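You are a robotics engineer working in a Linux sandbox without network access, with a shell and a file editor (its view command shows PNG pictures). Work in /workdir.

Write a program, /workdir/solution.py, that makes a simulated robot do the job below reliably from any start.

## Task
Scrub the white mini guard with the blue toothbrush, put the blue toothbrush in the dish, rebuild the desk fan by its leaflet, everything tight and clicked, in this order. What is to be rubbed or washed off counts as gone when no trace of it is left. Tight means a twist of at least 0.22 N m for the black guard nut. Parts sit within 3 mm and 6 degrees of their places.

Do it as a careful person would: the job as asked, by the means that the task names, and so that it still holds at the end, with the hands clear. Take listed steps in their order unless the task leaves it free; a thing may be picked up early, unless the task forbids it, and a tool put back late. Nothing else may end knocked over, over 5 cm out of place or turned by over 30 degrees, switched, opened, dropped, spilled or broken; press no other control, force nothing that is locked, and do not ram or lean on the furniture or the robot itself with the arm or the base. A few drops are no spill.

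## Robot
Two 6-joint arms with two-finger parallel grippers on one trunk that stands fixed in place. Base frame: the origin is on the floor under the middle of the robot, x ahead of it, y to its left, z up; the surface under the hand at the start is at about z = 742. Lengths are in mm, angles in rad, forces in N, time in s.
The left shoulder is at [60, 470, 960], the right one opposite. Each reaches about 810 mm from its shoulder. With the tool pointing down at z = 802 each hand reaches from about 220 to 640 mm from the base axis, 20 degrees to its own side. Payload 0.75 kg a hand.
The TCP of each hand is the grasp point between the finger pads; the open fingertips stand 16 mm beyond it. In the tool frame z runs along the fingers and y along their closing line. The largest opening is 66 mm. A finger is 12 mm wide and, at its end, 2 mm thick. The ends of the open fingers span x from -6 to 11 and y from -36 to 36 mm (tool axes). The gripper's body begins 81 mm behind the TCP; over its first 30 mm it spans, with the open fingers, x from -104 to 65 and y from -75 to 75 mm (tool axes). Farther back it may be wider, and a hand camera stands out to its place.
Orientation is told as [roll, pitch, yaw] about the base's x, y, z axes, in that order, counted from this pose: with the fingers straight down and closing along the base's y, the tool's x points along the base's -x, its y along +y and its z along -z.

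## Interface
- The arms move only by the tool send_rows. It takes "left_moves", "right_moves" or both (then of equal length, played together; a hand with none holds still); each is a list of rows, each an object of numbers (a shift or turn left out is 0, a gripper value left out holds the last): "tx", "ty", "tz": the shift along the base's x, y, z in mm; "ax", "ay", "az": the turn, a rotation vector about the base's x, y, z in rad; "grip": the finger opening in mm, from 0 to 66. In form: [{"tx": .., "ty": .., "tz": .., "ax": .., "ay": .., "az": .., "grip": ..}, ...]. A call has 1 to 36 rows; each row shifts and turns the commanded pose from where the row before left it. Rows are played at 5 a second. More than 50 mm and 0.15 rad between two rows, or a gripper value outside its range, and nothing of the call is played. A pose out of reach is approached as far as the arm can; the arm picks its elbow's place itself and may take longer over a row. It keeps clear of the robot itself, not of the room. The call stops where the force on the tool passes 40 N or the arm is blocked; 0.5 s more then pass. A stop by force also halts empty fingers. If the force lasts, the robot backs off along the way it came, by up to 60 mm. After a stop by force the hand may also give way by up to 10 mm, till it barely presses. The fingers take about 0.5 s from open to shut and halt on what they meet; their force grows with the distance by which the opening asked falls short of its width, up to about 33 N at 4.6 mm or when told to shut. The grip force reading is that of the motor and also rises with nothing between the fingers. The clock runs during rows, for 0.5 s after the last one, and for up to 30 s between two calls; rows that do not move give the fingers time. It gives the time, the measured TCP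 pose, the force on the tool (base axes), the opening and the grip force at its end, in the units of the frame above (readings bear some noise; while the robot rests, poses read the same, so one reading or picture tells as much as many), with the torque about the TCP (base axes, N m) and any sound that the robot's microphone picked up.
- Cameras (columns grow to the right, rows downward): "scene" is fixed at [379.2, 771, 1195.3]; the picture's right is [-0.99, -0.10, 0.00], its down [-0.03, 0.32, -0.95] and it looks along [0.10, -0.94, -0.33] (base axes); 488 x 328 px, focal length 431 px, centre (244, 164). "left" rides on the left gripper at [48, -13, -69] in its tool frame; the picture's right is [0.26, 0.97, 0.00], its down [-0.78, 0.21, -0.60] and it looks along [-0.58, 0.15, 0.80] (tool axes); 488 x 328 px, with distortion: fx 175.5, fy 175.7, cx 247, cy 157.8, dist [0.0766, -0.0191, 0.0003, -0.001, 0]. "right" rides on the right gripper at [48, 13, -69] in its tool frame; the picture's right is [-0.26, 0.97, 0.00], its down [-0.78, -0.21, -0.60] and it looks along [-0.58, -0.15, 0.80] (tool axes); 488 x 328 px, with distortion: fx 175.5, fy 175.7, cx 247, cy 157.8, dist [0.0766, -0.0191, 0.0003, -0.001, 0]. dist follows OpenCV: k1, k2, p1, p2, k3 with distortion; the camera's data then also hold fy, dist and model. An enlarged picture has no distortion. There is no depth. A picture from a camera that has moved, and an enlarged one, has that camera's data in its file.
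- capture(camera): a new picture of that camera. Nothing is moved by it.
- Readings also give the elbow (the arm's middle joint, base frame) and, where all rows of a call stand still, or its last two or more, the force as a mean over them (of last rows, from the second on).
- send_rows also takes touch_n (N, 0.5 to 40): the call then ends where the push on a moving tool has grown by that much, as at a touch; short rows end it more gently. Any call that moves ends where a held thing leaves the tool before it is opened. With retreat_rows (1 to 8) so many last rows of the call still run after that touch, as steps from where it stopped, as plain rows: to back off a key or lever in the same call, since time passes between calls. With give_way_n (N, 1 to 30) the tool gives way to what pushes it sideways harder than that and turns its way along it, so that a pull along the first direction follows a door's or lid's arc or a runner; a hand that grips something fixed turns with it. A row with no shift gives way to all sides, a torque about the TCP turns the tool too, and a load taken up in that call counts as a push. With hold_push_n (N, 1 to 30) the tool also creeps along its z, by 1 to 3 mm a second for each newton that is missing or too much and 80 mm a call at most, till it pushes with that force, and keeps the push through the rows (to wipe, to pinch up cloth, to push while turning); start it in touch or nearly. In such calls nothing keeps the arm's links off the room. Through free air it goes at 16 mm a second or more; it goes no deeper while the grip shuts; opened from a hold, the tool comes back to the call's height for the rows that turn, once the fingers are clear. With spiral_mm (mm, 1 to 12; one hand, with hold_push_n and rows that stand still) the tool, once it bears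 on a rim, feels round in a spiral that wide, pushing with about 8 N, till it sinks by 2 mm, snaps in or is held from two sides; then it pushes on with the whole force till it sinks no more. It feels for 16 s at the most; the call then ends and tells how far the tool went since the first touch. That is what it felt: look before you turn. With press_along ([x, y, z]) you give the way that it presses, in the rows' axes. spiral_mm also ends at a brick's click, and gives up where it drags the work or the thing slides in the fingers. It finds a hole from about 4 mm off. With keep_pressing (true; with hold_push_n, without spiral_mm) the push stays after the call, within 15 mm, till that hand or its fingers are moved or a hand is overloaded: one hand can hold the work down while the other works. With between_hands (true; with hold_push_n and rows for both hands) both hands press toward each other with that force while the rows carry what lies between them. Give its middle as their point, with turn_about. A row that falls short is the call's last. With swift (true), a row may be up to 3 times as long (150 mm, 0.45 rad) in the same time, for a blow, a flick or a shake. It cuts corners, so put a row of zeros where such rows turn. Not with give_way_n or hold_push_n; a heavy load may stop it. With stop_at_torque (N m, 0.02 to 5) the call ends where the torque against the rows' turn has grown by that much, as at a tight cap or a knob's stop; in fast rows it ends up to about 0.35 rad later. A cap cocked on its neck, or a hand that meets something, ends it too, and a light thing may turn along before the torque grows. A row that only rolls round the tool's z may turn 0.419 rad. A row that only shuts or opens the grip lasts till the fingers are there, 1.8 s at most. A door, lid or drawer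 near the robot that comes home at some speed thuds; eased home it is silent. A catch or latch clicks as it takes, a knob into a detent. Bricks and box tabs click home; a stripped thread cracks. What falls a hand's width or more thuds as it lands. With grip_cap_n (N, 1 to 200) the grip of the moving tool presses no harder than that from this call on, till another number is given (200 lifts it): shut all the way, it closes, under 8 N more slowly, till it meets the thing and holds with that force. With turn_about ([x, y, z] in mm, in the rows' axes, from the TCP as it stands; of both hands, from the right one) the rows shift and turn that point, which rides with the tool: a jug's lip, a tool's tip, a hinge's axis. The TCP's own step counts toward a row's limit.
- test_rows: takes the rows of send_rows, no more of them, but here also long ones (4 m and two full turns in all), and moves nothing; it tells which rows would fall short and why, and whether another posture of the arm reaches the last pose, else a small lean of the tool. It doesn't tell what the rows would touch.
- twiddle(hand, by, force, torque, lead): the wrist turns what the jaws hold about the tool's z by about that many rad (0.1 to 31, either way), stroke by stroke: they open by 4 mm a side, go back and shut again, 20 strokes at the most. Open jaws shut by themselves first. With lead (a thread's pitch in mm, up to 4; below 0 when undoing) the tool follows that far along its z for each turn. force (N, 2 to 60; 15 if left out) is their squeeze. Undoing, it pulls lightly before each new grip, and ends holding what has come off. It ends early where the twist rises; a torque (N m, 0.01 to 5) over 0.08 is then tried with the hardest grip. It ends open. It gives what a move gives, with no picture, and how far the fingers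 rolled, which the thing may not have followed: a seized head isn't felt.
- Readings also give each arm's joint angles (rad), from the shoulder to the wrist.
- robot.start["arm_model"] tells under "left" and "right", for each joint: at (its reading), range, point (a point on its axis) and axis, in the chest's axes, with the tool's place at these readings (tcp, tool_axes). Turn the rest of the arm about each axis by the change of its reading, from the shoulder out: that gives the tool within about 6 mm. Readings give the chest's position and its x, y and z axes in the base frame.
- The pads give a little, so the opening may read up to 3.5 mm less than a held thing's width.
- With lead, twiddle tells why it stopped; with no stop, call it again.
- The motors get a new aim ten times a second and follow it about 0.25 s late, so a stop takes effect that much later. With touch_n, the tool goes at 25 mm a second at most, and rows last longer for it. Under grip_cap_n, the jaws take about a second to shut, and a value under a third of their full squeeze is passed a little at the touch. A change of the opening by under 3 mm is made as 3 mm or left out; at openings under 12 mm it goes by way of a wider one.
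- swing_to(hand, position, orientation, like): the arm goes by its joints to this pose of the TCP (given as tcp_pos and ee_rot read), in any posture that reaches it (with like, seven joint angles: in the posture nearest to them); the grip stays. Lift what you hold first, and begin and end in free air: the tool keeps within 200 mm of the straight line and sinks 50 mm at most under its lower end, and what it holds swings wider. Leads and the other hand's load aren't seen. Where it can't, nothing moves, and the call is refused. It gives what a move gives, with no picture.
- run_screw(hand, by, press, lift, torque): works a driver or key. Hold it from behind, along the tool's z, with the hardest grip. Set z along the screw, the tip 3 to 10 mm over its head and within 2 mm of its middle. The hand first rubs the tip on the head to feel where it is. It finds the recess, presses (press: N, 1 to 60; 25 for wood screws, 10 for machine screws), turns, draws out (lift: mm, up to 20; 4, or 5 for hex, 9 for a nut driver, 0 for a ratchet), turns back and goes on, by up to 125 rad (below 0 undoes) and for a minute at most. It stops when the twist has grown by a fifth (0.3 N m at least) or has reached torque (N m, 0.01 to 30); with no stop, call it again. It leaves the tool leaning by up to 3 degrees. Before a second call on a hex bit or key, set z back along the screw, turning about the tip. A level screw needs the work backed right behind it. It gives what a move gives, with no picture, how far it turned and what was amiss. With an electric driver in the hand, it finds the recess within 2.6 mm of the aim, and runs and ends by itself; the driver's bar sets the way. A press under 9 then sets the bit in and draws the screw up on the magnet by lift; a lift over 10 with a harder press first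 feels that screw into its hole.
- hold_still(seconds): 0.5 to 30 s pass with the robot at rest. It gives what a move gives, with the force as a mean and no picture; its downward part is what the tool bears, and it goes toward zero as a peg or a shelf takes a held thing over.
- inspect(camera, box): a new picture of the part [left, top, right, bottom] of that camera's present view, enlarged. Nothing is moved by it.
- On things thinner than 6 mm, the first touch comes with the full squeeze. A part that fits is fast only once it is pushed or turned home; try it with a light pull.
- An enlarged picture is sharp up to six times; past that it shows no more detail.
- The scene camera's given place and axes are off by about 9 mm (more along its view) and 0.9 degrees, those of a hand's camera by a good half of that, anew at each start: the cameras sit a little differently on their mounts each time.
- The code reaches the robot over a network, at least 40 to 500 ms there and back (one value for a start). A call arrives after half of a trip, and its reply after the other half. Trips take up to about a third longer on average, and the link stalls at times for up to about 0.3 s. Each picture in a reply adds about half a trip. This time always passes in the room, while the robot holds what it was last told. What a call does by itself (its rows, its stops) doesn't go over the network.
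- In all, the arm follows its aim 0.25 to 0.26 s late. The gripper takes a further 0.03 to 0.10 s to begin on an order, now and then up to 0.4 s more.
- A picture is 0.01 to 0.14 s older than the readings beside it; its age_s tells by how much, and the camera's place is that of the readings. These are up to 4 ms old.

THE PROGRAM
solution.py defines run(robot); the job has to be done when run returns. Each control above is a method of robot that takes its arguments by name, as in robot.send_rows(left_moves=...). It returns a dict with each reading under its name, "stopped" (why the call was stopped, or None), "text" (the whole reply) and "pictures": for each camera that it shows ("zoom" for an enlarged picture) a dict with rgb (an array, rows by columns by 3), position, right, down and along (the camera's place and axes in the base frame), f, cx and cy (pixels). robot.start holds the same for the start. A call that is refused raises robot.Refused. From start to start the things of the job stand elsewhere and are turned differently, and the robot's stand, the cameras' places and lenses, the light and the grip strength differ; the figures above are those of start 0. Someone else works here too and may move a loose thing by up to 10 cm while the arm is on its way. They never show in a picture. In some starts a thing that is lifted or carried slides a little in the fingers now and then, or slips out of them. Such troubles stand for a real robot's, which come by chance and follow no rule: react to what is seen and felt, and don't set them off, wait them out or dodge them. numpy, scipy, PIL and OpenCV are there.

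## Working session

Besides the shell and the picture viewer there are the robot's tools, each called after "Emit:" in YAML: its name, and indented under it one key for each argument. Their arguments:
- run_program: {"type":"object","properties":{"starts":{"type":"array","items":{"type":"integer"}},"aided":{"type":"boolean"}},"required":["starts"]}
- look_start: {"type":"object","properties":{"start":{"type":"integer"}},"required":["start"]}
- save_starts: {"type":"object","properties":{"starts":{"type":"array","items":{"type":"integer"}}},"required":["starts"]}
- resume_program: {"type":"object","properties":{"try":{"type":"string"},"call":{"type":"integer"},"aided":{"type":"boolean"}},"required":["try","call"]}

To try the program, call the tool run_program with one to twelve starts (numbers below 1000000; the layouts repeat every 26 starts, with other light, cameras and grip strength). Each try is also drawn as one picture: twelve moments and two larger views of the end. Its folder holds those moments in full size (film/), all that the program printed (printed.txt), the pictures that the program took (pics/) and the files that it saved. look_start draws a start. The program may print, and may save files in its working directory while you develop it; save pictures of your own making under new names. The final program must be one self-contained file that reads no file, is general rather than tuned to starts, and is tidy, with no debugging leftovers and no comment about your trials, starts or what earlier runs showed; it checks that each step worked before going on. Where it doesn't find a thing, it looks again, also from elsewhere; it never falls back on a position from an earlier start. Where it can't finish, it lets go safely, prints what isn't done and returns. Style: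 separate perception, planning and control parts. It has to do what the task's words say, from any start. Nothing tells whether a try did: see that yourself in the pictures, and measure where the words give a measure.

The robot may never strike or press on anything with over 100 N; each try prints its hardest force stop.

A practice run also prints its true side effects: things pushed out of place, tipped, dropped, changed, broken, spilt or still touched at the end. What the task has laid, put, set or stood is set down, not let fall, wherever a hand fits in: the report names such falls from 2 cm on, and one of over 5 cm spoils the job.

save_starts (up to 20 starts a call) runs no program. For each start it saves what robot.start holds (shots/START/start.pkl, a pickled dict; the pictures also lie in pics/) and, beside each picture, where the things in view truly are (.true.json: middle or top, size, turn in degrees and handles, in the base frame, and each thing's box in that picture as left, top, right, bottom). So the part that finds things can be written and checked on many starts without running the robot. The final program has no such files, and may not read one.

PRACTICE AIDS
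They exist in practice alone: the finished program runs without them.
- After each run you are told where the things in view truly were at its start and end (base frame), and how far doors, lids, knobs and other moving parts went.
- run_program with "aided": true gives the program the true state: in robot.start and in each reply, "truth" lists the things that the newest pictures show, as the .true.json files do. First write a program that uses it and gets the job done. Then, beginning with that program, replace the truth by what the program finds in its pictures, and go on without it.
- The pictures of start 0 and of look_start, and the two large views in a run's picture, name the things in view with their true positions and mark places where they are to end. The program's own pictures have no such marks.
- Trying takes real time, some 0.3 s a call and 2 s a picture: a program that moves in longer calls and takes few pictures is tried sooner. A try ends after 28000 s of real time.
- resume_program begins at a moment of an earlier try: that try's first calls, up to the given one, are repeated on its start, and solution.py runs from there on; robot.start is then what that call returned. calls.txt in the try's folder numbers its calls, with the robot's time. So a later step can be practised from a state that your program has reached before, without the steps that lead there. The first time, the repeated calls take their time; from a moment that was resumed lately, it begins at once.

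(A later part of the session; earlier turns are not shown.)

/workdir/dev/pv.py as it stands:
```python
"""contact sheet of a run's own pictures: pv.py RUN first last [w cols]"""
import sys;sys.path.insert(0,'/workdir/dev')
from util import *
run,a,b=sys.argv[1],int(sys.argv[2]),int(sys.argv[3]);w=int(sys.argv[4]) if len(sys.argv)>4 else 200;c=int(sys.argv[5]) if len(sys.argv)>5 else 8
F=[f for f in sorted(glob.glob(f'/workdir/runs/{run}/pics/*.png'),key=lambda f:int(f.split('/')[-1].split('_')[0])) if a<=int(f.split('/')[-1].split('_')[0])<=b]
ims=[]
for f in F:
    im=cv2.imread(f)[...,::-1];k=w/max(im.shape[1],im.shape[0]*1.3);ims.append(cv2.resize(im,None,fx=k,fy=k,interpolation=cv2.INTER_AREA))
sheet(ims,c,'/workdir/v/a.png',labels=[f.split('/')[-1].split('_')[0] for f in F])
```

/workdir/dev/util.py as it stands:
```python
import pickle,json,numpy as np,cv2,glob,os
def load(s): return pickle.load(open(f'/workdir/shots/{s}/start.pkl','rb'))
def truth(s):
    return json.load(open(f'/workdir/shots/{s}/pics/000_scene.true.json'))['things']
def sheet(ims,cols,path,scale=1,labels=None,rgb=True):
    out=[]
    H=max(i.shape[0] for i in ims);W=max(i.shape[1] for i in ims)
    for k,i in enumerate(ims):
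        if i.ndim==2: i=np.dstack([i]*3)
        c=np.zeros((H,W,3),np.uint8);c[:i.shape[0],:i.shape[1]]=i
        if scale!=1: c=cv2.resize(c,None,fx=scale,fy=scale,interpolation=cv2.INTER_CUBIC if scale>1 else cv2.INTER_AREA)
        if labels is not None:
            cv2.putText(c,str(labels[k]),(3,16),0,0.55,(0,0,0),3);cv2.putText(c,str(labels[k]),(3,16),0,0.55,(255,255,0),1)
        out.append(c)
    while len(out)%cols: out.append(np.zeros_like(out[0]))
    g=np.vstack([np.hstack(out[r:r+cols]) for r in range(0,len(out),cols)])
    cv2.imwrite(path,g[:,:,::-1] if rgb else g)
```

Emit:
run_program:
  starts: [304,305,306,307,308,309,310,311,312,313,314,315]

```text
start 304: the program ran to its end; ended at 1521 s after 819 calls; force stops 0; side effects: none; picture: runs/084_start304/film.png
truly, at the start (base frame, mm): blue toothbrush middle [470.0, -290.0, 759.0], turned -172.0 degrees; white mini guard middle [405.0, 95.0, 769.0], turned 92.0 degrees; dish top [325.0, -221.0, 746.0], turned -90.0 degrees; teal front guard middle [675.0, -211.0, 765.0], turned -180.0 degrees; black guard nut middle [663.0, 190.0, 749.0], turned 43.0 degrees; yellow impeller middle [651.0, 40.0, 762.0], turned 50.0 degrees; orange rim cap middle [542.0, -95.0, 750.0], turned 40.0 degrees; orange rim cap middle [418.0, -94.0, 750.0], turned 155.0 degrees; dish middle [325.0, -221.0, 748.0], turned -90.0 degrees; brush rest middle [441.0, -294.0, 752.0], turned -82.0 degrees; brass thumb nut middle [315.0, 250.0, 749.0], turned 90.0 degrees; yellow shaft cap middle [368.0, 251.0, 753.0], turned 90.0 degrees; brass thumb nut middle [315.0, 302.0, 749.0], turned 90.0 degrees; white thermal fuse middle [368.0, 306.0, 754.0], turned -90.0 degrees; brown lead middle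 [493.0, -486.0, 751.0]; front motor shield middle [450.0, 281.0, 756.0], turned -90.0 degrees
truly, at the end (base frame, mm): blue toothbrush middle [328.0, -219.0, 752.0], turned 87.0 degrees; white mini guard middle [446.0, -196.0, 864.0], turned -90.0 degrees; dish top [325.0, -221.0, 746.0], turned -90.0 degrees; teal front guard middle [446.0, -196.0, 898.0], turned -90.0 degrees; black guard nut middle [445.0, -196.0, 846.0], turned -46.0 degrees; yellow impeller middle [445.0, -200.0, 877.0], turned -41.0 degrees; orange rim cap middle [333.0, -195.0, 887.0], turned -20.0 degrees; orange rim cap middle [559.0, -196.0, 887.0], turned 96.0 degrees; brass thumb nut middle [315.0, 354.0, 749.0], turned 90.0 degrees; black capacitor middle [377.0, 368.0, 757.0], turned -90.0 degrees; brass thumb nut middle [315.0, 302.0, 749.0], turned 90.0 degrees; white thermal fuse middle [368.0, 306.0, 754.0], turned -90.0 degrees; rear motor frame middle [490.0, 466.0, 796.0], turned -90.0 degrees; brown lead middle [493.0, -486.0, 751.0]; brass thumb nut middle [315.0, 250.0, 749.0], turned 90.0 degrees; yellow shaft cap middle [368.0, 251.0, 753.0], turned 90.0 degrees
The job is done.

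start 305: the program ran to its end; ended at 1692 s after 984 calls; force stops 0; side effects: none; picture: runs/084_start305/film.png
truly, at the start (base frame, mm): blue toothbrush middle [479.0, -236.0, 759.0], turned -180.0 degrees; white mini guard middle [416.0, 162.0, 769.0], turned -84.0 degrees; dish top [325.0, -121.0, 746.0], turned -90.0 degrees; teal front guard middle [675.0, -111.0, 765.0], turned -180.0 degrees; black guard nut middle [617.0, 301.0, 749.0], turned 94.0 degrees; yellow impeller middle [661.0, 140.0, 762.0], turned 113.0 degrees; orange rim cap middle [525.0, 15.0, 750.0], turned 49.0 degrees; orange rim cap middle [387.0, -186.0, 750.0], turned 120.0 degrees; dish middle [325.0, -121.0, 748.0], turned -90.0 degrees; yellow shaft cap middle [368.0, 351.0, 753.0], turned 90.0 degrees; brass thumb nut middle [315.0, 350.0, 749.0], turned 90.0 degrees; front motor shield middle [450.0, 381.0, 756.0], turned -90.0 degrees; white thermal fuse middle [368.0, 406.0, 754.0], turned -90.0 degrees; brass thumb nut middle [315.0, 402.0, 749.0], turned 90.0 degrees; rotor middle [565.0, 371.0, 820.0], turned 90.0 degrees; brush rest middle [450.0, -236.0, 752.0], turned -90.0 degrees
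truly, at the end (base frame, mm): blue toothbrush middle [329.0, -118.0, 752.0], turned 88.0 degrees; white mini guard middle [445.0, -96.0, 864.0], turned 91.0 degrees; dish top [325.0, -121.0, 746.0], turned -90.0 degrees; teal front guard middle [445.0, -96.0, 898.0], turned 91.0 degrees; yellow impeller middle [447.0, -92.0, 877.0], turned 111.0 degrees; orange rim cap middle [332.0, -97.0, 887.0], turned -77.0 degrees; yellow shaft cap middle [368.0, 351.0, 753.0], turned 90.0 degrees; brown plug middle [475.0, -479.0, 770.0], turned 90.0 degrees; front motor shield middle [450.0, 381.0, 756.0], turned -90.0 degrees; brown plug middle [511.0, -479.0, 770.0], turned 90.0 degrees; brown lead middle [493.0, -386.0, 751.0]; rear motor frame middle [490.0, 566.0, 796.0], turned -90.0 degrees; blue plug middle [547.0, -479.0, 770.0], turned 90.0 degrees; rotor middle [565.0, 371.0, 820.0], turned 90.0 degrees; brush rest middle [450.0, -236.0, 752.0], turned -90.0 degrees; blue plug middle [583.0, -479.0, 770.0], turned 90.0 degrees
Trying to scrub the white guard: the right hand was stopped: stopped in row 4 (right hand): the held thing left the tool; the commanded pose is now the measured one.
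Trying to click the impeller on: the left hand was stopped: stopped in row 9 (left hand): the held thing left the tool; the commanded pose is now the measured one.
The job is done.

start 306: the program ran to its end; ended at 1294 s after 777 calls; force stops 0; side effects: none; picture: runs/084_start306/film.png
truly, at the start (base frame, mm): blue toothbrush middle [418.0, -278.0, 759.0], turned 168.0 degrees; white mini guard middle [397.0, 97.0, 769.0], turned -89.0 degrees; dish top [275.0, -171.0, 746.0], turned -90.0 degrees; teal front guard middle [625.0, -161.0, 765.0], turned -180.0 degrees; black guard nut middle [648.0, 239.0, 749.0], turned -15.0 degrees; yellow impeller middle [625.0, 99.0, 762.0], turned 102.0 degrees; orange rim cap middle [480.0, 232.0, 750.0], turned 132.0 degrees; orange rim cap middle [374.0, -214.0, 750.0], turned -34.0 degrees; dish middle [275.0, -171.0, 748.0], turned -90.0 degrees; yellow shaft cap middle [318.0, 301.0, 753.0], turned 90.0 degrees; brass thumb nut middle [265.0, 300.0, 749.0], turned 90.0 degrees; front motor shield middle [400.0, 331.0, 756.0], turned -90.0 degrees; white thermal fuse middle [318.0, 356.0, 754.0], turned -90.0 degrees; brass thumb nut middle [265.0, 352.0, 749.0], turned 90.0 degrees; rotor middle [515.0, 321.0, 820.0], turned 90.0 degrees; brush rest middle [389.0, -272.0, 752.0], turned -102.0 degrees
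truly, at the end (base frame, mm): blue toothbrush middle [280.0, -167.0, 752.0], turned 88.0 degrees; white mini guard middle [396.0, -146.0, 864.0], turned 90.0 degrees; dish top [275.0, -171.0, 746.0], turned -90.0 degrees; teal front guard middle [396.0, -146.0, 898.0], turned -89.0 degrees; black guard nut middle [395.0, -146.0, 846.0], turned -139.0 degrees; yellow impeller middle [398.0, -143.0, 877.0], turned 90.0 degrees; orange rim cap middle [509.0, -145.0, 887.0], turned 105.0 degrees; orange rim cap middle [283.0, -146.0, 887.0], turned -63.0 degrees; brown plug middle [425.0, -529.0, 770.0], turned 90.0 degrees; rear motor frame middle [440.0, 516.0, 796.0], turned -90.0 degrees; brown lead middle [443.0, -436.0, 751.0]; brown plug middle [461.0, -529.0, 770.0], turned 90.0 degrees; front motor shield middle [400.0, 331.0, 756.0], turned -90.0 degrees; blue plug middle [497.0, -529.0, 770.0], turned 90.0 degrees; brush rest middle [389.0, -272.0, 752.0], turned -102.0 degrees; rotor middle [515.0, 321.0, 820.0], turned 90.0 degrees
Trying to scrub the white guard: the blue toothbrush is not where it was.
The job is done.

start 307: the program ran to its end; ended at 1743 s after 1034 calls; force stops 3, the hardest at 61 N; side effects: none; picture: runs/084_start307/film.png
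truly, at the start (base frame, mm): blue toothbrush middle [470.0, -199.0, 759.0], turned -171.0 degrees; white mini guard middle [410.0, 177.0, 769.0], turned -81.0 degrees; dish top [325.0, -121.0, 746.0], turned -90.0 degrees; teal front guard middle [675.0, -111.0, 765.0], turned -180.0 degrees; black guard nut middle [605.0, 262.0, 749.0], turned 88.0 degrees; yellow impeller middle [667.0, 122.0, 762.0], turned 108.0 degrees; orange rim cap middle [680.0, 313.0, 750.0], turned 97.0 degrees; orange rim cap middle [538.0, -61.0, 750.0], turned -43.0 degrees; dish middle [325.0, -121.0, 748.0], turned -90.0 degrees; brush rest middle [441.0, -204.0, 752.0], turned -81.0 degrees; yellow shaft cap middle [368.0, 351.0, 753.0], turned 90.0 degrees; brass thumb nut middle [315.0, 350.0, 749.0], turned 90.0 degrees; white thermal fuse middle [368.0, 406.0, 754.0], turned -90.0 degrees; brass thumb nut middle [315.0, 402.0, 749.0], turned 90.0 degrees; front motor shield middle [450.0, 381.0, 756.0], turned -90.0 degrees; rotor middle [565.0, 371.0, 820.0], turned 90.0 degrees
truly, at the end (base frame, mm): blue toothbrush middle [327.0, -118.0, 752.0], turned 89.0 degrees; white mini guard middle [445.0, -96.0, 864.0], turned -88.0 degrees; dish top [325.0, -121.0, 746.0], turned -90.0 degrees; teal front guard middle [445.0, -97.0, 898.0], turned 92.0 degrees; black guard nut middle [445.0, -96.0, 846.0], turned -45.0 degrees; yellow impeller middle [449.0, -93.0, 877.0], turned 78.0 degrees; orange rim cap middle [558.0, -93.0, 887.0], turned -39.0 degrees; orange rim cap middle [332.0, -99.0, 887.0], turned 0.0 degrees; brass thumb nut middle [315.0, 350.0, 749.0], turned 90.0 degrees; yellow shaft cap middle [368.0, 351.0, 753.0], turned 90.0 degrees; brown plug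 middle [475.0, -479.0, 770.0], turned 90.0 degrees; front motor shield middle [450.0, 381.0, 756.0], turned -90.0 degrees; brown plug middle [511.0, -479.0, 770.0], turned 90.0 degrees; brown lead middle [493.0, -386.0, 751.0]; rear motor frame middle [490.0, 566.0, 796.0], turned -90.0 degrees; rotor middle [565.0, 371.0, 820.0], turned 90.0 degrees
Trying to mount the teal guard: the teal front guard is not where it was.
Trying to mount the teal guard: the right hand was stopped: stopped in row 6 (right hand): the force on the tool passed its limit at 40 N (the readings are from after the stop); the commanded pose is now the measured one.
Trying to mount the teal guard: the right hand was stopped: stopped in row 5 (right hand): the force on the tool passed its limit at 56 N (the readings are from after the stop); the commanded pose is now the measured one.
Trying to mount the teal guard: the right hand was stopped: stopped in row 5 (right hand): the force on the tool passed its limit at 61 N (the readings are from after the stop); the commanded pose is now the measured one.
Trying to mount the teal guard: the right hand has fallen short.
Trying to mount the teal guard: the teal front guard does not sit in its place.
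The job is done.

start 308: the program ran to its end; ended at 1519 s after 926 calls; force stops 0; side effects: none; picture: runs/084_start308/film.png
truly, at the start (base frame, mm): blue toothbrush middle [425.0, -346.0, 759.0], turned -179.0 degrees; white mini guard middle [384.0, 85.0, 769.0], turned -81.0 degrees; dish top [275.0, -221.0, 746.0], turned -90.0 degrees; teal front guard middle [624.0, -207.0, 765.0], turned 180.0 degrees; black guard nut middle [406.0, -106.0, 749.0], turned -178.0 degrees; yellow impeller middle [631.0, 61.0, 762.0], turned 111.0 degrees; orange rim cap middle [618.0, 196.0, 750.0], turned -63.0 degrees; orange rim cap middle [470.0, -88.0, 750.0], turned -175.0 degrees; yellow shaft cap middle [318.0, 251.0, 753.0], turned 90.0 degrees; brass thumb nut middle [265.0, 250.0, 749.0], turned 90.0 degrees; front motor shield middle [400.0, 281.0, 756.0], turned -90.0 degrees; white thermal fuse middle [318.0, 306.0, 754.0], turned -90.0 degrees; brass thumb nut middle [265.0, 302.0, 749.0], turned 90.0 degrees; rotor middle [515.0, 271.0, 820.0], turned 90.0 degrees; dish middle [275.0, -221.0, 748.0], turned -90.0 degrees; black capacitor middle [327.0, 368.0, 757.0], turned -90.0 degrees
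truly, at the end (base frame, mm): blue toothbrush middle [281.0, -218.0, 752.0], turned 87.0 degrees; white mini guard middle [395.0, -196.0, 864.0], turned 92.0 degrees; dish top [275.0, -221.0, 746.0], turned -90.0 degrees; teal front guard middle [395.0, -195.0, 898.0], turned -88.0 degrees; black guard nut middle [395.0, -196.0, 846.0], turned 119.0 degrees; yellow impeller middle [394.0, -192.0, 877.0], turned 144.0 degrees; orange rim cap middle [508.0, -192.0, 887.0], turned -151.0 degrees; orange rim cap middle [282.0, -200.0, 887.0], turned 152.0 degrees; black capacitor middle [327.0, 368.0, 757.0], turned -90.0 degrees; brass thumb nut middle [265.0, 354.0, 749.0], turned 90.0 degrees; rear motor frame middle [440.0, 466.0, 796.0], turned -90.0 degrees; white thermal fuse middle [318.0, 306.0, 754.0], turned -90.0 degrees; brush rest middle [396.0, -347.0, 752.0], turned -89.0 degrees; brown lead middle [443.0, -486.0, 751.0]; front motor shield middle [400.0, 281.0, 756.0], turned -90.0 degrees; yellow shaft cap middle [318.0, 251.0, 753.0], turned 90.0 degrees
The job is done.

start 309: the program ran to its end; ended at 1612 s after 884 calls; force stops 0; side effects: none; picture: runs/084_start309/film.png
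truly, at the start (base frame, mm): blue toothbrush middle [469.0, -244.0, 759.0], turned 179.0 degrees; white mini guard middle [387.0, 156.0, 769.0], turned -87.0 degrees; dish top [325.0, -121.0, 746.0], turned -90.0 degrees; teal front guard middle [675.0, -111.0, 765.0], turned -180.0 degrees; black guard nut middle [651.0, 304.0, 749.0], turned 124.0 degrees; yellow impeller middle [633.0, 150.0, 762.0], turned -88.0 degrees; orange rim cap middle [538.0, -166.0, 750.0], turned 167.0 degrees; orange rim cap middle [426.0, -191.0, 750.0], turned -28.0 degrees; dish middle [325.0, -121.0, 748.0], turned -90.0 degrees; yellow shaft cap middle [368.0, 351.0, 753.0], turned 90.0 degrees; brass thumb nut middle [315.0, 350.0, 749.0], turned 90.0 degrees; brush rest middle [440.0, -243.0, 752.0], turned -91.0 degrees; front motor shield middle [450.0, 381.0, 756.0], turned -90.0 degrees; white thermal fuse middle [368.0, 406.0, 754.0], turned -90.0 degrees; brass thumb nut middle [315.0, 402.0, 749.0], turned 90.0 degrees; rotor middle [565.0, 371.0, 820.0], turned 90.0 degrees
truly, at the end (base frame, mm): blue toothbrush middle [329.0, -118.0, 752.0], turned 88.0 degrees; white mini guard middle [445.0, -96.0, 864.0], turned -90.0 degrees; dish top [325.0, -121.0, 746.0], turned -90.0 degrees; teal front guard middle [445.0, -96.0, 898.0], turned 90.0 degrees; black guard nut middle [445.0, -96.0, 846.0], turned -27.0 degrees; yellow impeller middle [441.0, -98.0, 877.0], turned -112.0 degrees; orange rim cap middle [332.0, -96.0, 887.0], turned -79.0 degrees; orange rim cap middle [558.0, -96.0, 887.0], turned -86.0 degrees; black capacitor middle [377.0, 468.0, 757.0], turned -90.0 degrees; white thermal fuse middle [368.0, 406.0, 754.0], turned -90.0 degrees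; yellow shaft cap middle [368.0, 351.0, 753.0], turned 90.0 degrees; blue bearing cover middle [380.0, 554.0, 754.0], turned 90.0 degrees; brown plug middle [475.0, -479.0, 770.0], turned 90.0 degrees; front motor shield middle [450.0, 381.0, 756.0], turned -90.0 degrees; brown plug middle [511.0, -479.0, 770.0], turned 90.0 degrees; brown lead middle [493.0, -386.0, 751.0]
Trying to scrub the white guard: the white mini guard is not where it was.
The job is done.

start 310: the program ran to its end; ended at 1403 s after 896 calls; force stops 0; side effects: none; picture: runs/084_start310/film.png
truly, at the start (base frame, mm): blue toothbrush middle [501.0, -244.0, 759.0], turned -180.0 degrees; white mini guard middle [397.0, 166.0, 769.0], turned 80.0 degrees; dish top [325.0, -121.0, 746.0], turned -90.0 degrees; teal front guard middle [675.0, -111.0, 765.0], turned -180.0 degrees; black guard nut middle [579.0, 225.0, 749.0], turned 87.0 degrees; yellow impeller middle [687.0, 176.0, 762.0], turned 96.0 degrees; orange rim cap middle [608.0, 297.0, 750.0], turned -112.0 degrees; orange rim cap middle [503.0, -3.0, 750.0], turned -61.0 degrees; dish middle [325.0, -121.0, 748.0], turned -90.0 degrees; brush rest middle [472.0, -244.0, 752.0], turned -90.0 degrees; yellow shaft cap middle [368.0, 351.0, 753.0], turned 90.0 degrees; brass thumb nut middle [315.0, 350.0, 749.0], turned 90.0 degrees; white thermal fuse middle [368.0, 406.0, 754.0], turned -90.0 degrees; brass thumb nut middle [315.0, 402.0, 749.0], turned 90.0 degrees; front motor shield middle [450.0, 381.0, 756.0], turned -90.0 degrees; rotor middle [565.0, 371.0, 820.0], turned 90.0 degrees
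truly, at the end (base frame, mm): blue toothbrush middle [332.0, -115.0, 752.0], turned 87.0 degrees; white mini guard middle [445.0, -95.0, 864.0], turned 90.0 degrees; dish top [325.0, -121.0, 746.0], turned -90.0 degrees; teal front guard middle [445.0, -96.0, 898.0], turned 90.0 degrees; black guard nut middle [445.0, -96.0, 846.0], turned 1.0 degrees; yellow impeller middle [449.0, -94.0, 877.0], turned 66.0 degrees; orange rim cap middle [558.0, -95.0, 887.0], turned 161.0 degrees; orange rim cap middle [332.0, -96.0, 887.0], turned -2.0 degrees; brass thumb nut middle [315.0, 402.0, 749.0], turned 90.0 degrees; white thermal fuse middle [368.0, 406.0, 754.0], turned -90.0 degrees; brass thumb nut middle [315.0, 350.0, 749.0], turned 90.0 degrees; yellow shaft cap middle [368.0, 351.0, 753.0], turned 90.0 degrees; brown plug middle [475.0, -479.0, 770.0], turned 90.0 degrees; front motor shield middle [450.0, 381.0, 756.0], turned -90.0 degrees; blue plug middle [547.0, -479.0, 770.0], turned 90.0 degrees; rotor middle [565.0, 371.0, 820.0], turned 90.0 degrees
The job is done.

start 311: the program ran to its end; ended at 1258 s after 744 calls; force stops 0; side effects: none; picture: runs/084_start311/film.png
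truly, at the start (base frame, mm): blue toothbrush middle [479.0, -236.0, 759.0], turned -180.0 degrees; white mini guard middle [409.0, 155.0, 769.0], turned -95.0 degrees; dish top [325.0, -121.0, 746.0], turned -90.0 degrees; teal front guard middle [663.0, -109.0, 765.0], turned 179.0 degrees; black guard nut middle [579.0, 298.0, 749.0], turned 97.0 degrees; yellow impeller middle [661.0, 128.0, 762.0], turned 101.0 degrees; orange rim cap middle [388.0, -3.0, 750.0], turned 149.0 degrees; orange rim cap middle [429.0, 4.0, 750.0], turned 161.0 degrees; dish middle [325.0, -121.0, 748.0], turned -90.0 degrees; brush rest middle [450.0, -236.0, 752.0], turned -90.0 degrees; yellow shaft cap middle [368.0, 351.0, 753.0], turned 90.0 degrees; brass thumb nut middle [315.0, 350.0, 749.0], turned 90.0 degrees; white thermal fuse middle [368.0, 406.0, 754.0], turned -90.0 degrees; brass thumb nut middle [315.0, 402.0, 749.0], turned 90.0 degrees; front motor shield middle [450.0, 381.0, 756.0], turned -90.0 degrees; rotor middle [565.0, 371.0, 820.0], turned 90.0 degrees
truly, at the end (base frame, mm): blue toothbrush middle [333.0, -119.0, 752.0], turned 86.0 degrees; white mini guard middle [446.0, -96.0, 864.0], turned -91.0 degrees; dish top [325.0, -121.0, 746.0], turned -90.0 degrees; teal front guard middle [446.0, -95.0, 898.0], turned 89.0 degrees; black guard nut middle [445.0, -96.0, 846.0], turned -50.0 degrees; yellow impeller middle [449.0, -94.0, 877.0], turned 78.0 degrees; orange rim cap middle [559.0, -97.0, 887.0], turned 53.0 degrees; orange rim cap middle [333.0, -94.0, 887.0], turned -8.0 degrees; white thermal fuse middle [368.0, 406.0, 754.0], turned -90.0 degrees; brass thumb nut middle [315.0, 350.0, 749.0], turned 90.0 degrees; yellow shaft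 cap middle [368.0, 351.0, 753.0], turned 90.0 degrees; brown plug middle [475.0, -479.0, 770.0], turned 90.0 degrees; front motor shield middle [450.0, 381.0, 756.0], turned -90.0 degrees; brown plug middle [511.0, -479.0, 770.0], turned 90.0 degrees; brown lead middle [493.0, -386.0, 751.0]; blue plug middle [547.0, -479.0, 770.0], turned 90.0 degrees
The job is done.

start 312: the program ran to its end; ended at 1447 s after 901 calls; force stops 0; side effects: none; picture: runs/084_start312/film.png
truly, at the start (base frame, mm): blue toothbrush middle [476.0, -334.0, 759.0], turned -175.0 degrees; white mini guard middle [397.0, 80.0, 769.0], turned -89.0 degrees; dish top [325.0, -221.0, 746.0], turned -90.0 degrees; teal front guard middle [675.0, -211.0, 765.0], turned -180.0 degrees; black guard nut middle [682.0, 174.0, 749.0], turned -88.0 degrees; yellow impeller middle [648.0, 53.0, 762.0], turned 84.0 degrees; orange rim cap middle [534.0, -99.0, 750.0], turned -162.0 degrees; orange rim cap middle [442.0, -86.0, 750.0], turned -86.0 degrees; dish middle [325.0, -221.0, 748.0], turned -90.0 degrees; stator middle [460.0, 651.0, 763.0], turned -90.0 degrees; brush rest middle [447.0, -336.0, 752.0], turned -85.0 degrees; blue bearing cover middle [380.0, 454.0, 754.0], turned 90.0 degrees; rear motor frame middle [490.0, 466.0, 796.0], turned -90.0 degrees; brown lead middle [493.0, -486.0, 751.0]; brass thumb nut middle [315.0, 406.0, 749.0], turned 90.0 degrees; blue lead middle [565.0, -486.0, 751.0]
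truly, at the end (base frame, mm): blue toothbrush middle [334.0, -219.0, 752.0], turned 86.0 degrees; white mini guard middle [446.0, -196.0, 864.0], turned 90.0 degrees; dish top [325.0, -221.0, 746.0], turned -90.0 degrees; teal front guard middle [446.0, -196.0, 898.0], turned -89.0 degrees; black guard nut middle [445.0, -196.0, 846.0], turned 92.0 degrees; yellow impeller middle [448.0, -199.0, 877.0], turned 9.0 degrees; orange rim cap middle [559.0, -195.0, 887.0], turned -162.0 degrees; orange rim cap middle [333.0, -197.0, 887.0], turned -120.0 degrees; brass thumb nut middle [315.0, 406.0, 749.0], turned 90.0 degrees; blue bearing cover middle [380.0, 454.0, 754.0], turned 90.0 degrees; black capacitor middle [377.0, 368.0, 757.0], turned -90.0 degrees; brass thumb nut middle [315.0, 354.0, 749.0], turned 90.0 degrees; brass thumb nut middle [315.0, 302.0, 749.0], turned 90.0 degrees; white thermal fuse middle [368.0, 306.0, 754.0], turned -90.0 degrees; rear motor frame middle [490.0, 466.0, 796.0], turned -90.0 degrees; brush rest middle [447.0, -336.0, 752.0], turned -85.0 degrees
Trying to scrub the white guard: the right hand was stopped: stopped in row 4 (right hand): the held thing left the tool; the commanded pose is now the measured one.
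The job is done.

start 313: the program ran to its end; ended at 1740 s after 982 calls; force stops 0; side effects: none; picture: runs/084_start313/film.png
truly, at the start (base frame, mm): blue toothbrush middle [470.0, -243.0, 759.0], turned -178.0 degrees; white mini guard middle [409.0, 166.0, 769.0], turned -88.0 degrees; dish top [325.0, -121.0, 746.0], turned -90.0 degrees; teal front guard middle [675.0, -111.0, 765.0], turned -180.0 degrees; black guard nut middle [619.0, 303.0, 749.0], turned -3.0 degrees; yellow impeller middle [641.0, 184.0, 762.0], turned 90.0 degrees; orange rim cap middle [536.0, -181.0, 750.0], turned 6.0 degrees; orange rim cap middle [381.0, 24.0, 750.0], turned 11.0 degrees; dish middle [325.0, -121.0, 748.0], turned -90.0 degrees; brush rest middle [441.0, -244.0, 752.0], turned -88.0 degrees; yellow shaft cap middle [368.0, 351.0, 753.0], turned 90.0 degrees; brass thumb nut middle [315.0, 350.0, 749.0], turned 90.0 degrees; front motor shield middle [450.0, 381.0, 756.0], turned -90.0 degrees; white thermal fuse middle [368.0, 406.0, 754.0], turned -90.0 degrees; brass thumb nut middle [315.0, 402.0, 749.0], turned 90.0 degrees; rotor middle [565.0, 371.0, 820.0], turned 90.0 degrees
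truly, at the end (base frame, mm): blue toothbrush middle [333.0, -117.0, 752.0], turned 86.0 degrees; white mini guard middle [446.0, -96.0, 864.0], turned -89.0 degrees; dish top [325.0, -121.0, 746.0], turned -90.0 degrees; teal front guard middle [445.0, -97.0, 898.0], turned 90.0 degrees; black guard nut middle [445.0, -96.0, 846.0], turned -159.0 degrees; yellow impeller middle [448.0, -93.0, 877.0], turned 83.0 degrees; orange rim cap middle [333.0, -97.0, 887.0], turned 132.0 degrees; orange rim cap middle [559.0, -95.0, 887.0], turned -78.0 degrees; brass thumb nut middle [315.0, 454.0, 749.0], turned 90.0 degrees; brass thumb nut middle [315.0, 402.0, 749.0], turned 90.0 degrees; brass thumb nut middle [315.0, 506.0, 749.0], turned 90.0 degrees; black capacitor middle [377.0, 468.0, 757.0], turned -90.0 degrees; white thermal fuse middle [368.0, 406.0, 754.0], turned -90.0 degrees; brass thumb nut middle [315.0, 350.0, 749.0], turned 90.0 degrees; yellow shaft cap middle [368.0, 351.0, 753.0], turned 90.0 degrees; blue bearing cover middle [380.0, 554.0, 754.0], turned 90.0 degrees
Trying to tighten the guard nut: the left hand was stopped: stopped in row 8 (left hand): the held thing left the tool; the commanded pose is now the measured one.
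Trying to mount the teal guard: the left hand was stopped: stopped in row 1 (left hand): the held thing left the tool; the commanded pose is now the measured one.
The job is done.

start 314: the program ran to its end; ended at 1554 s after 867 calls; force stops 0; side effects: none; picture: runs/084_start314/film.png
truly, at the start (base frame, mm): blue toothbrush middle [479.0, -236.0, 759.0], turned -180.0 degrees; white mini guard middle [441.0, 175.0, 769.0], turned -84.0 degrees; dish top [325.0, -121.0, 746.0], turned -90.0 degrees; teal front guard middle [670.0, -91.0, 765.0], turned -179.0 degrees; black guard nut middle [650.0, 290.0, 749.0], turned -80.0 degrees; yellow impeller middle [692.0, 153.0, 762.0], turned -89.0 degrees; orange rim cap middle [394.0, 3.0, 750.0], turned 143.0 degrees; orange rim cap middle [511.0, -188.0, 750.0], turned 8.0 degrees; dish middle [325.0, -121.0, 748.0], turned -90.0 degrees; brush rest middle [450.0, -236.0, 752.0], turned -90.0 degrees; brass thumb nut middle [315.0, 350.0, 749.0], turned 90.0 degrees; yellow shaft cap middle [368.0, 351.0, 753.0], turned 90.0 degrees; brown lead middle [493.0, -386.0, 751.0]; brass thumb nut middle [315.0, 402.0, 749.0], turned 90.0 degrees; white thermal fuse middle [368.0, 406.0, 754.0], turned -90.0 degrees; front motor shield middle [450.0, 381.0, 756.0], turned -90.0 degrees
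truly, at the end (base frame, mm): blue toothbrush middle [334.0, -117.0, 752.0], turned 85.0 degrees; white mini guard middle [446.0, -96.0, 864.0], turned -90.0 degrees; dish top [325.0, -121.0, 746.0], turned -90.0 degrees; teal front guard middle [445.0, -95.0, 898.0], turned 90.0 degrees; black guard nut middle [445.0, -96.0, 846.0], turned 133.0 degrees; yellow impeller middle [441.0, -97.0, 877.0], turned -118.0 degrees; orange rim cap middle [333.0, -95.0, 887.0], turned -115.0 degrees; orange rim cap middle [559.0, -96.0, 887.0], turned -69.0 degrees; brass thumb nut middle [315.0, 402.0, 749.0], turned 90.0 degrees; black capacitor middle [377.0, 468.0, 757.0], turned -90.0 degrees; white thermal fuse middle [368.0, 406.0, 754.0], turned -90.0 degrees; brass thumb nut middle [315.0, 350.0, 749.0], turned 90.0 degrees; yellow shaft cap middle [368.0, 351.0, 753.0], turned 90.0 degrees; blue bearing cover middle [380.0, 554.0, 754.0], turned 90.0 degrees; brown plug middle [475.0, -479.0, 770.0], turned 90.0 degrees; front motor shield middle [450.0, 381.0, 756.0], turned -90.0 degrees
The job is done.

start 315: the program ran to its end; ended at 1201 s after 761 calls; force stops 0; side effects: none; picture: runs/084_start315/film.png
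truly, at the start (base frame, mm): blue toothbrush middle [512.0, -199.0, 759.0], turned -180.0 degrees; white mini guard middle [416.0, 224.0, 769.0], turned -7.0 degrees; dish top [325.0, -71.0, 746.0], turned -90.0 degrees; teal front guard middle [675.0, -61.0, 765.0], turned -180.0 degrees; black guard nut middle [604.0, 319.0, 749.0], turned 92.0 degrees; yellow impeller middle [687.0, 193.0, 762.0], turned 110.0 degrees; orange rim cap middle [490.0, 57.0, 750.0], turned 98.0 degrees; orange rim cap middle [438.0, -129.0, 750.0], turned 83.0 degrees; dish middle [325.0, -71.0, 748.0], turned -90.0 degrees; yellow shaft cap middle [368.0, 401.0, 753.0], turned 90.0 degrees; brass thumb nut middle [315.0, 400.0, 749.0], turned 90.0 degrees; brush rest middle [483.0, -199.0, 752.0], turned -90.0 degrees; front motor shield middle [450.0, 431.0, 756.0], turned -90.0 degrees; white thermal fuse middle [368.0, 456.0, 754.0], turned -90.0 degrees; brass thumb nut middle [315.0, 452.0, 749.0], turned 90.0 degrees; rotor middle [565.0, 421.0, 820.0], turned 90.0 degrees
truly, at the end (base frame, mm): blue toothbrush middle [333.0, -69.0, 752.0], turned 85.0 degrees; white mini guard middle [445.0, -46.0, 864.0], turned 90.0 degrees; dish top [325.0, -71.0, 746.0], turned -90.0 degrees; teal front guard middle [445.0, -46.0, 898.0], turned -90.0 degrees; black guard nut middle [445.0, -46.0, 846.0], turned 43.0 degrees; yellow impeller middle [449.0, -44.0, 877.0], turned 79.0 degrees; orange rim cap middle [332.0, -46.0, 887.0], turned 129.0 degrees; orange rim cap middle [558.0, -46.0, 887.0], turned -14.0 degrees; brass thumb nut middle [315.0, 400.0, 749.0], turned 90.0 degrees; yellow shaft cap middle [368.0, 401.0, 753.0], turned 90.0 degrees; brown plug middle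 [475.0, -429.0, 770.0], turned 90.0 degrees; front motor shield middle [450.0, 431.0, 756.0], turned -90.0 degrees; brown plug middle [511.0, -429.0, 770.0], turned 90.0 degrees; brown lead middle [493.0, -336.0, 751.0]; blue plug middle [547.0, -429.0, 770.0], turned 90.0 degrees; rear motor frame middle [490.0, 616.0, 796.0], turned -90.0 degrees
The job is done.
```

```bash
cd /workdir; cd dev; python3 an100.py 084; cp ../v/a.png ../v/dust084.png; ls ../runs/084_start307/pics | grep png | sed 's/.png//' | sort -n | tail -90 | tr '\n' ' '; echo; awk '$1>=800' ../runs/084_start307/calls.txt | cut -c1-90 | tr '\n' ';'
```

```text
304 [129, 223, 281, 377]
305 [126, 243, 284, 372, 448, 549]
306 [92, 199, 257, 292, 394]
307 [125, 237, 280, 322, 398, 437, 478]
308 [94, 200, 281, 286, 315, 319, 360, 389, 393, 448, 452]
309 [131, 225, 308, 353, 405, 483]
310 [122, 232, 309, 339, 396, 473]
311 [123, 220, 264, 315, 367]
312 [91, 200, 204, 254, 258, 346, 372, 457]
313 [233, 282, 380, 422]
314 [130, 226, 272, 377, 457]
315 [124, 209, 271, 326, 368]
477_zoom 478_zoom 483_zoom 488_zoom 489_zoom 504_zoom 507_zoom 513_zoom 516_zoom 525_zoom 539_zoom 542_zoom 547_zoom 550_zoom 554_zoom 557_zoom 567_zoom 577_zoom 584_zoom 587_zoom 593_zoom 595_zoom 605_zoom 614_zoom 623_zoom 626_zoom 702_zoom 705_zoom 710_zoom 713_zoom 718_zoom 721_zoom 727_zoom 730_zoom 741_zoom 751_zoom 768_zoom 776_right 777_zoom 780_right 781_zoom 785_right 786_zoom 789_right 790_zoom 793_right 794_zoom 797_zoom 802_zoom 811_zoom 822_zoom 833_zoom 845_zoom 848_zoom 863_zoom 880_left 881_zoom 884_left 885_zoom 888_left 889_zoom 892_left 893_zoom 896_left 897_zoom 900_zoom 904_zoom 911_zoom 915_zoom 928_zoom 938_zoom 944_zoom 947_zoom 954_zoom 957_zoom 966_zoom 974_zoom 980_zoom 983_zoom 990_zoom 993_zoom 1004_zoom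 1021_zoom 1024_zoom 1034_zoom 1043_zoom 1061_zoom 1064_zoom 1074_zoom 1087_zoom 
800 1379.2 s send_rows;801 1387.2 s send_rows;802 1391.4 s send_rows;803 1394.2 s send_rows;804 1395.0 s swing_to;805 1395.1 s inspect;806 1396.3 s send_rows;807 1397.7 s send_rows;808 1398.7 s send_rows;809 1399.5 s swing_to;810 1400.9 s send_rows;811 1402.3 s send_rows;812 1403.1 s send_rows;813 1405.2 s send_rows;814 1406.7 s send_rows;815 1408.3 s send_rows;816 1415.8 s send_rows;817 1416.6 s swing_to;818 1417.8 s send_rows;819 1423.2 s send_rows;820 1424.0 s swing_to;821 1424.3 s capture;822 1424.5 s inspect;823 1427.0 s send_rows;824 1427.8 s swing_to;825 1427.9 s capture;826 1428.0 s inspect;827 1430.4 s send_rows;828 1431.2 s swing_to;829 1431.3 s capture;830 1431.5 s inspect;831 1433.8 s send_rows;832 1434.6 s swing_to;833 1434.7 s capture;834 1434.8 s inspect;835 1437.1 s send_rows;836 1437.9 s swing_to;837 1438.0 s capture;838 1438.2 s inspect;839 1473.0 s send_rows;840 1473.9 s swing_to;841 1474.0 s inspect;842 1478.1 s send_rows;843 1478.9 s swing_to;844 1479.0 s inspect;845 1484.8 s send_rows;846 1485.7 s swing_to;847 1486.6 s send_rows;848 1491.3 s send_rows;849 1492.5 s send_rows;850 1493.3 s swing_to;851 1493.4 s inspect;852 1495.5 s send_rows;853 1496.3 s send_rows;854 1497.1 s send_rows;855 1497.2 s inspect;856 1504.1 s send_rows;857 1504.9 s send_rows;858 1505.8 s send_rows;859 1506.6 s send_rows;860 1507.4 s send_rows;861 1508.8 s send_rows;862 1509.8 s send_rows;863 1512.7 s send_rows;864 1515.7 s send_rows;865 1516.7 s send_rows;866 1517.5 s swing_to;867 1518.3 s send_rows;868 1518.5 s inspect;869 1523.7 s send_rows;870 1524.5 s send_rows;871 1525.3 s send_rows;872 1526.2 s send_rows;873 1527.0 s send_rows;874 1527.8 s send_rows;875 1528.6 s send_rows;876 1530.4 s send_rows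;877 1531.8 s send_rows;878 1531.9 s inspect;879 1536.6 s send_rows;880 1537.8 s send_rows;881 1539.5 s send_rows;882 1541.2 s send_rows;883 1542.0 s swing_to;884 1542.1 s inspect;885 1546.1 s send_rows;886 1546.9 s swing_to;887 1547.0 s inspect;888 1551.2 s swing_to;889 1552.0 s swing_to;890 1553.2 s send_rows;891 1555.2 s send_rows;892 1556.0 s swing_to;893 1556.1 s inspect;894 1558.4 s send_rows;895 1559.2 s send_rows;896 1559.3 s inspect;897 1561.2 s send_rows;898 1562.0 s send_rows;899 1563.4 s send_rows;900 1564.4 s send_rows;901 1565.7 s send_rows;902 1567.7 s send_rows;903 1568.7 s send_rows;904 1569.5 s swing_to;905 1569.6 s inspect;906 1570.9 s send_rows;907 1571.8 s send_rows;908 1572.6 s send_rows;909 1573.4 s send_rows;910 1574.3 s send_rows;911 1576.1 s send_rows;912 1577.5 s send_rows;913 1577.6 s inspect;914 1578.5 s send_rows;915 1580.1 s send_rows;916 1581.7 s send_rows;917 1583.8 s send_rows;918 1584.6 s swing_to;919 1584.7 s inspect;920 1588.6 s send_rows;921 1589.5 s swing_to;922 1589.5 s inspect;923 1598.6 s send_rows;924 1599.4 s swing_to;925 1600.6 s send_rows;926 1603.9 s send_rows;927 1605.5 s send_rows;928 1606.4 s swing_to;929 1606.5 s inspect;930 1608.1 s send_rows;931 1609.0 s send_rows;932 1609.1 s inspect;933 1610.5 s send_rows;934 1611.3 s send_rows;935 1612.1 s send_rows;936 1613.0 s send_rows;937 1614.3 s send_rows;938 1615.5 s send_rows;939 1617.5 s send_rows;940 1621.7 s send_rows;941 1623.3 s send_rows;942 1624.1 s swing_to;943 1624.2 s inspect;944 1625.3 s send_rows;945 1626.3 s send_rows;946 1627.5 s send_rows;947 1628.3 s swing_to;948 1629.7 s send_rows;949 1631.3 s send_rows;950 1632.2 s send_rows;951 1633.2 s send_rows;952 1634.8 s send_rows;953 1639.4 s send_rows;954 1640.2 s swing_to;955 1641.4 s send_rows;956 1645.7 s send_rows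;957 1647.3 s send_rows;958 1648.2 s swing_to;959 1648.3 s inspect;960 1650.0 s send_rows;961 1650.8 s send_rows;962 1651.0 s inspect;963 1652.4 s send_rows;964 1653.2 s send_rows;965 1654.6 s send_rows;966 1655.8 s send_rows;967 1658.6 s send_rows;968 1661.9 s send_rows;969 1663.1 s send_rows;970 1663.9 s swing_to;971 1664.7 s send_rows;972 1664.8 s inspect;973 1666.5 s send_rows;974 1667.2 s send_rows;975 1668.1 s send_rows;976 1668.9 s send_rows;977 1669.7 s send_rows;978 1671.3 s send_rows;979 1674.1 s send_rows;980 1675.3 s send_rows;981 1675.4 s inspect;982 1676.6 s send_rows;983 1677.4 s send_rows;984 1678.2 s send_rows;985 1679.0 s send_rows;986 1679.8 s send_rows;987 1680.6 s send_rows;988 1681.4 s send_rows;989 1682.3 s send_rows;990 1683.1 s send_rows;991 1684.7 s send_rows;992 1686.3 s send_rows;993 1691.1 s send_rows;994 1694.7 s send_rows;995 1695.5 s swing_to;996 1696.5 s send_rows;997 1700.3 s send_rows;998 1701.2 s swing_to;999 1701.3 s inspect;1000 1703.0 s send_rows;1001 1703.8 s send_rows;1002 1703.9 s inspect;1003 1705.3 s send_rows;1004 1706.1 s send_rows;1005 1706.9 s send_rows;1006 1708.3 s send_rows;1007 1709.3 s send_rows;1008 1712.1 s send_rows;1009 1716.1 s send_rows;1010 1717.4 s send_rows;1011 1718.2 s swing_to;1012 1718.3 s inspect;1013 1719.6 s send_rows;1014 1720.4 s send_rows;1015 1721.2 s send_rows;1016 1722.2 s send_rows;1017 1723.0 s send_rows;1018 1723.8 s send_rows;1019 1724.7 s send_rows;1020 1725.5 s send_rows;1021 1726.3 s send_rows;1022 1728.1 s send_rows;1023 1729.5 s send_rows;1024 1729.6 s inspect;1025 1730.9 s send_rows;1026 1731.7 s send_rows;1027 1732.5 s send_rows;1028 1733.2 s send_rows;1029 1734.0 s send_rows;1030 1734.9 s send_rows;1031 1736.0 s send_rows;1032 1737.6 s send_rows;1033 1741.9 s send_rows;1034 1742.7 s swing_to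;
```

View /workdir/runs/084_start307/film.png

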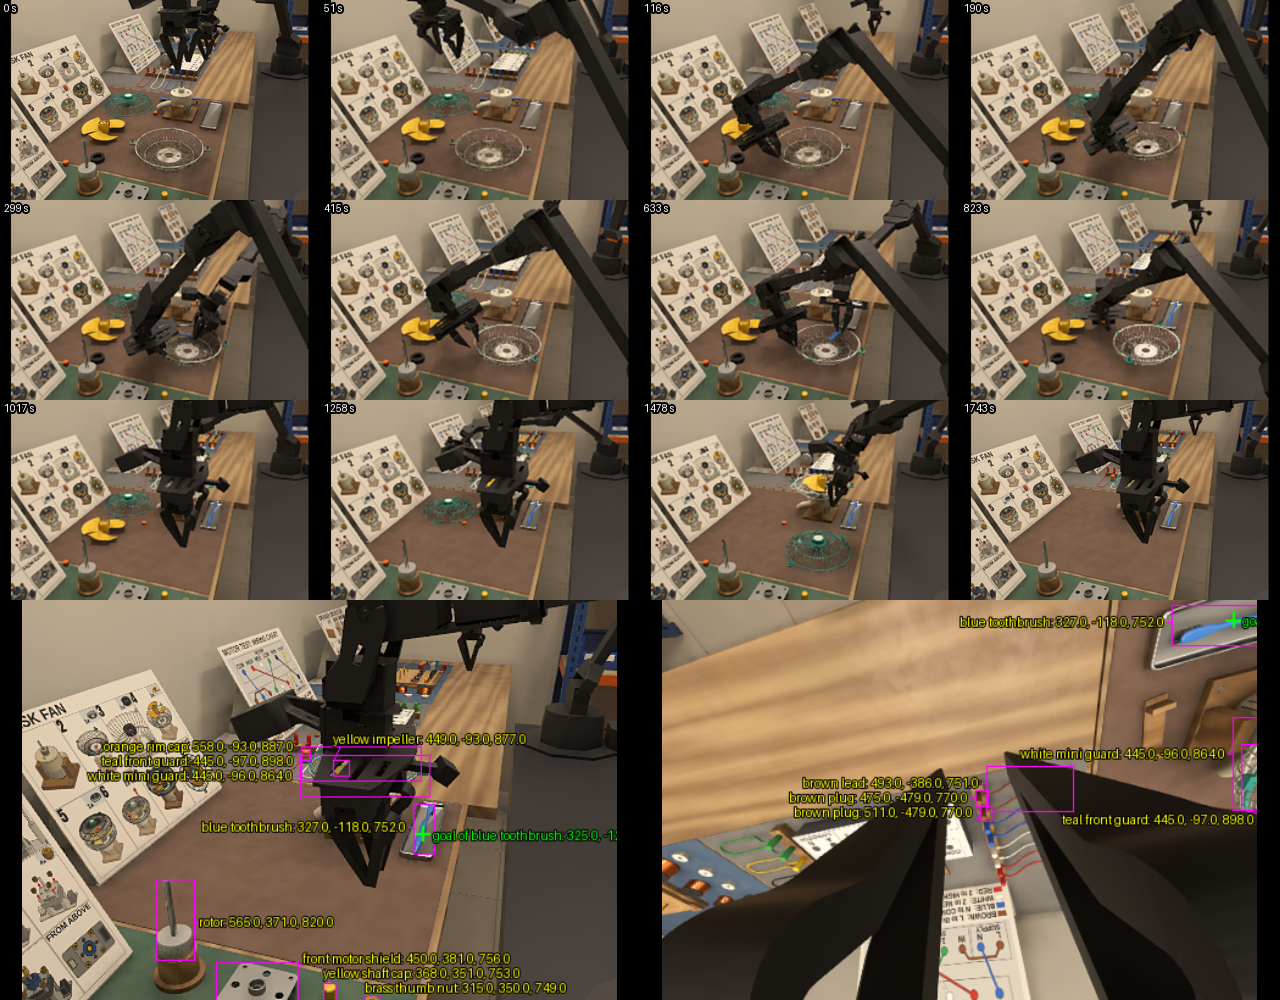

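View /workdir/v/dust084.png

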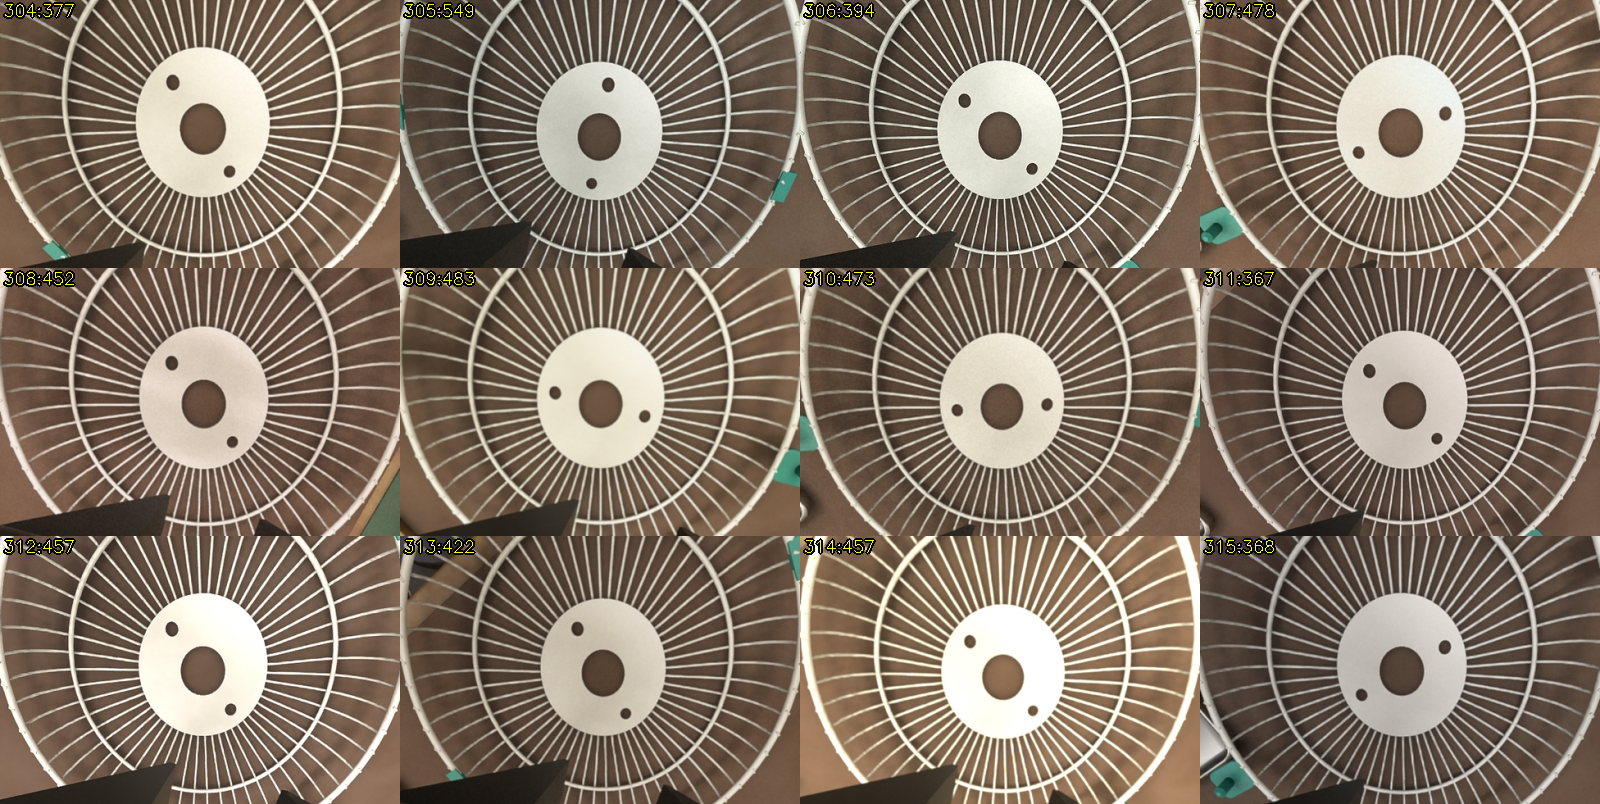

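```bash
cd /workdir/dev && python3 pv.py 084_start307 768 983 200 8; awk '$1>=715 && $1<800' ../runs/084_start307/calls.txt | cut -c1-90 | sed 's/ s send_rows//' | tr '\n' ';'
```

```text
715 1174.4 s swing_to;716 1176.4;717 1178.0;718 1179.3;719 1182.9;720 1183.8 s swing_to;721 1183.8 s capture;722 1184.0 s inspect;723 1186.2;724 1187.0 s swing_to;725 1187.1 s capture;726 1187.3 s inspect;727 1189.2;728 1190.0 s swing_to;729 1190.1 s capture;730 1190.3 s inspect;731 1192.6;732 1193.4 s swing_to;733 1193.7 s capture;734 1193.8 s inspect;735 1195.3;736 1196.1 s swing_to;737 1196.2 s capture;738 1196.3 s inspect;739 1229.6;740 1230.4 s swing_to;741 1230.5 s inspect;742 1231.6;743 1234.2;744 1235.2;745 1236.0 s swing_to;746 1236.1 s inspect;747 1248.6;748 1250.2;749 1258.0;750 1258.8;751 1260.0;752 1262.0;753 1262.8 s swing_to;754 1263.0 s inspect;755 1265.1;756 1265.9 s swing_to;757 1266.7 s swing_to;758 1268.7;759 1279.3;760 1281.0;761 1288.4;762 1289.8;763 1290.8;764 1291.7 s swing_to;765 1291.9 s inspect;766 1294.0;767 1294.8 s swing_to;768 1295.6 s swing_to;769 1297.6;770 1308.7;771 1310.0;772 1311.0;773 1312.2;774 1313.4;775 1314.3 s swing_to;776 1314.4 s inspect;777 1316.7;778 1317.5 s swing_to;779 1318.3 s swing_to;780 1320.3;781 1332.0;782 1333.7;783 1341.2;784 1342.9;785 1343.9;786 1344.7 s swing_to;787 1344.8 s inspect;788 1347.2;789 1348.1;790 1348.2 s inspect;791 1350.6;792 1351.4;793 1352.7;794 1354.0;795 1357.6;796 1358.4 s swing_to;797 1359.3 s swing_to;798 1360.5;799 1376.4;
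```

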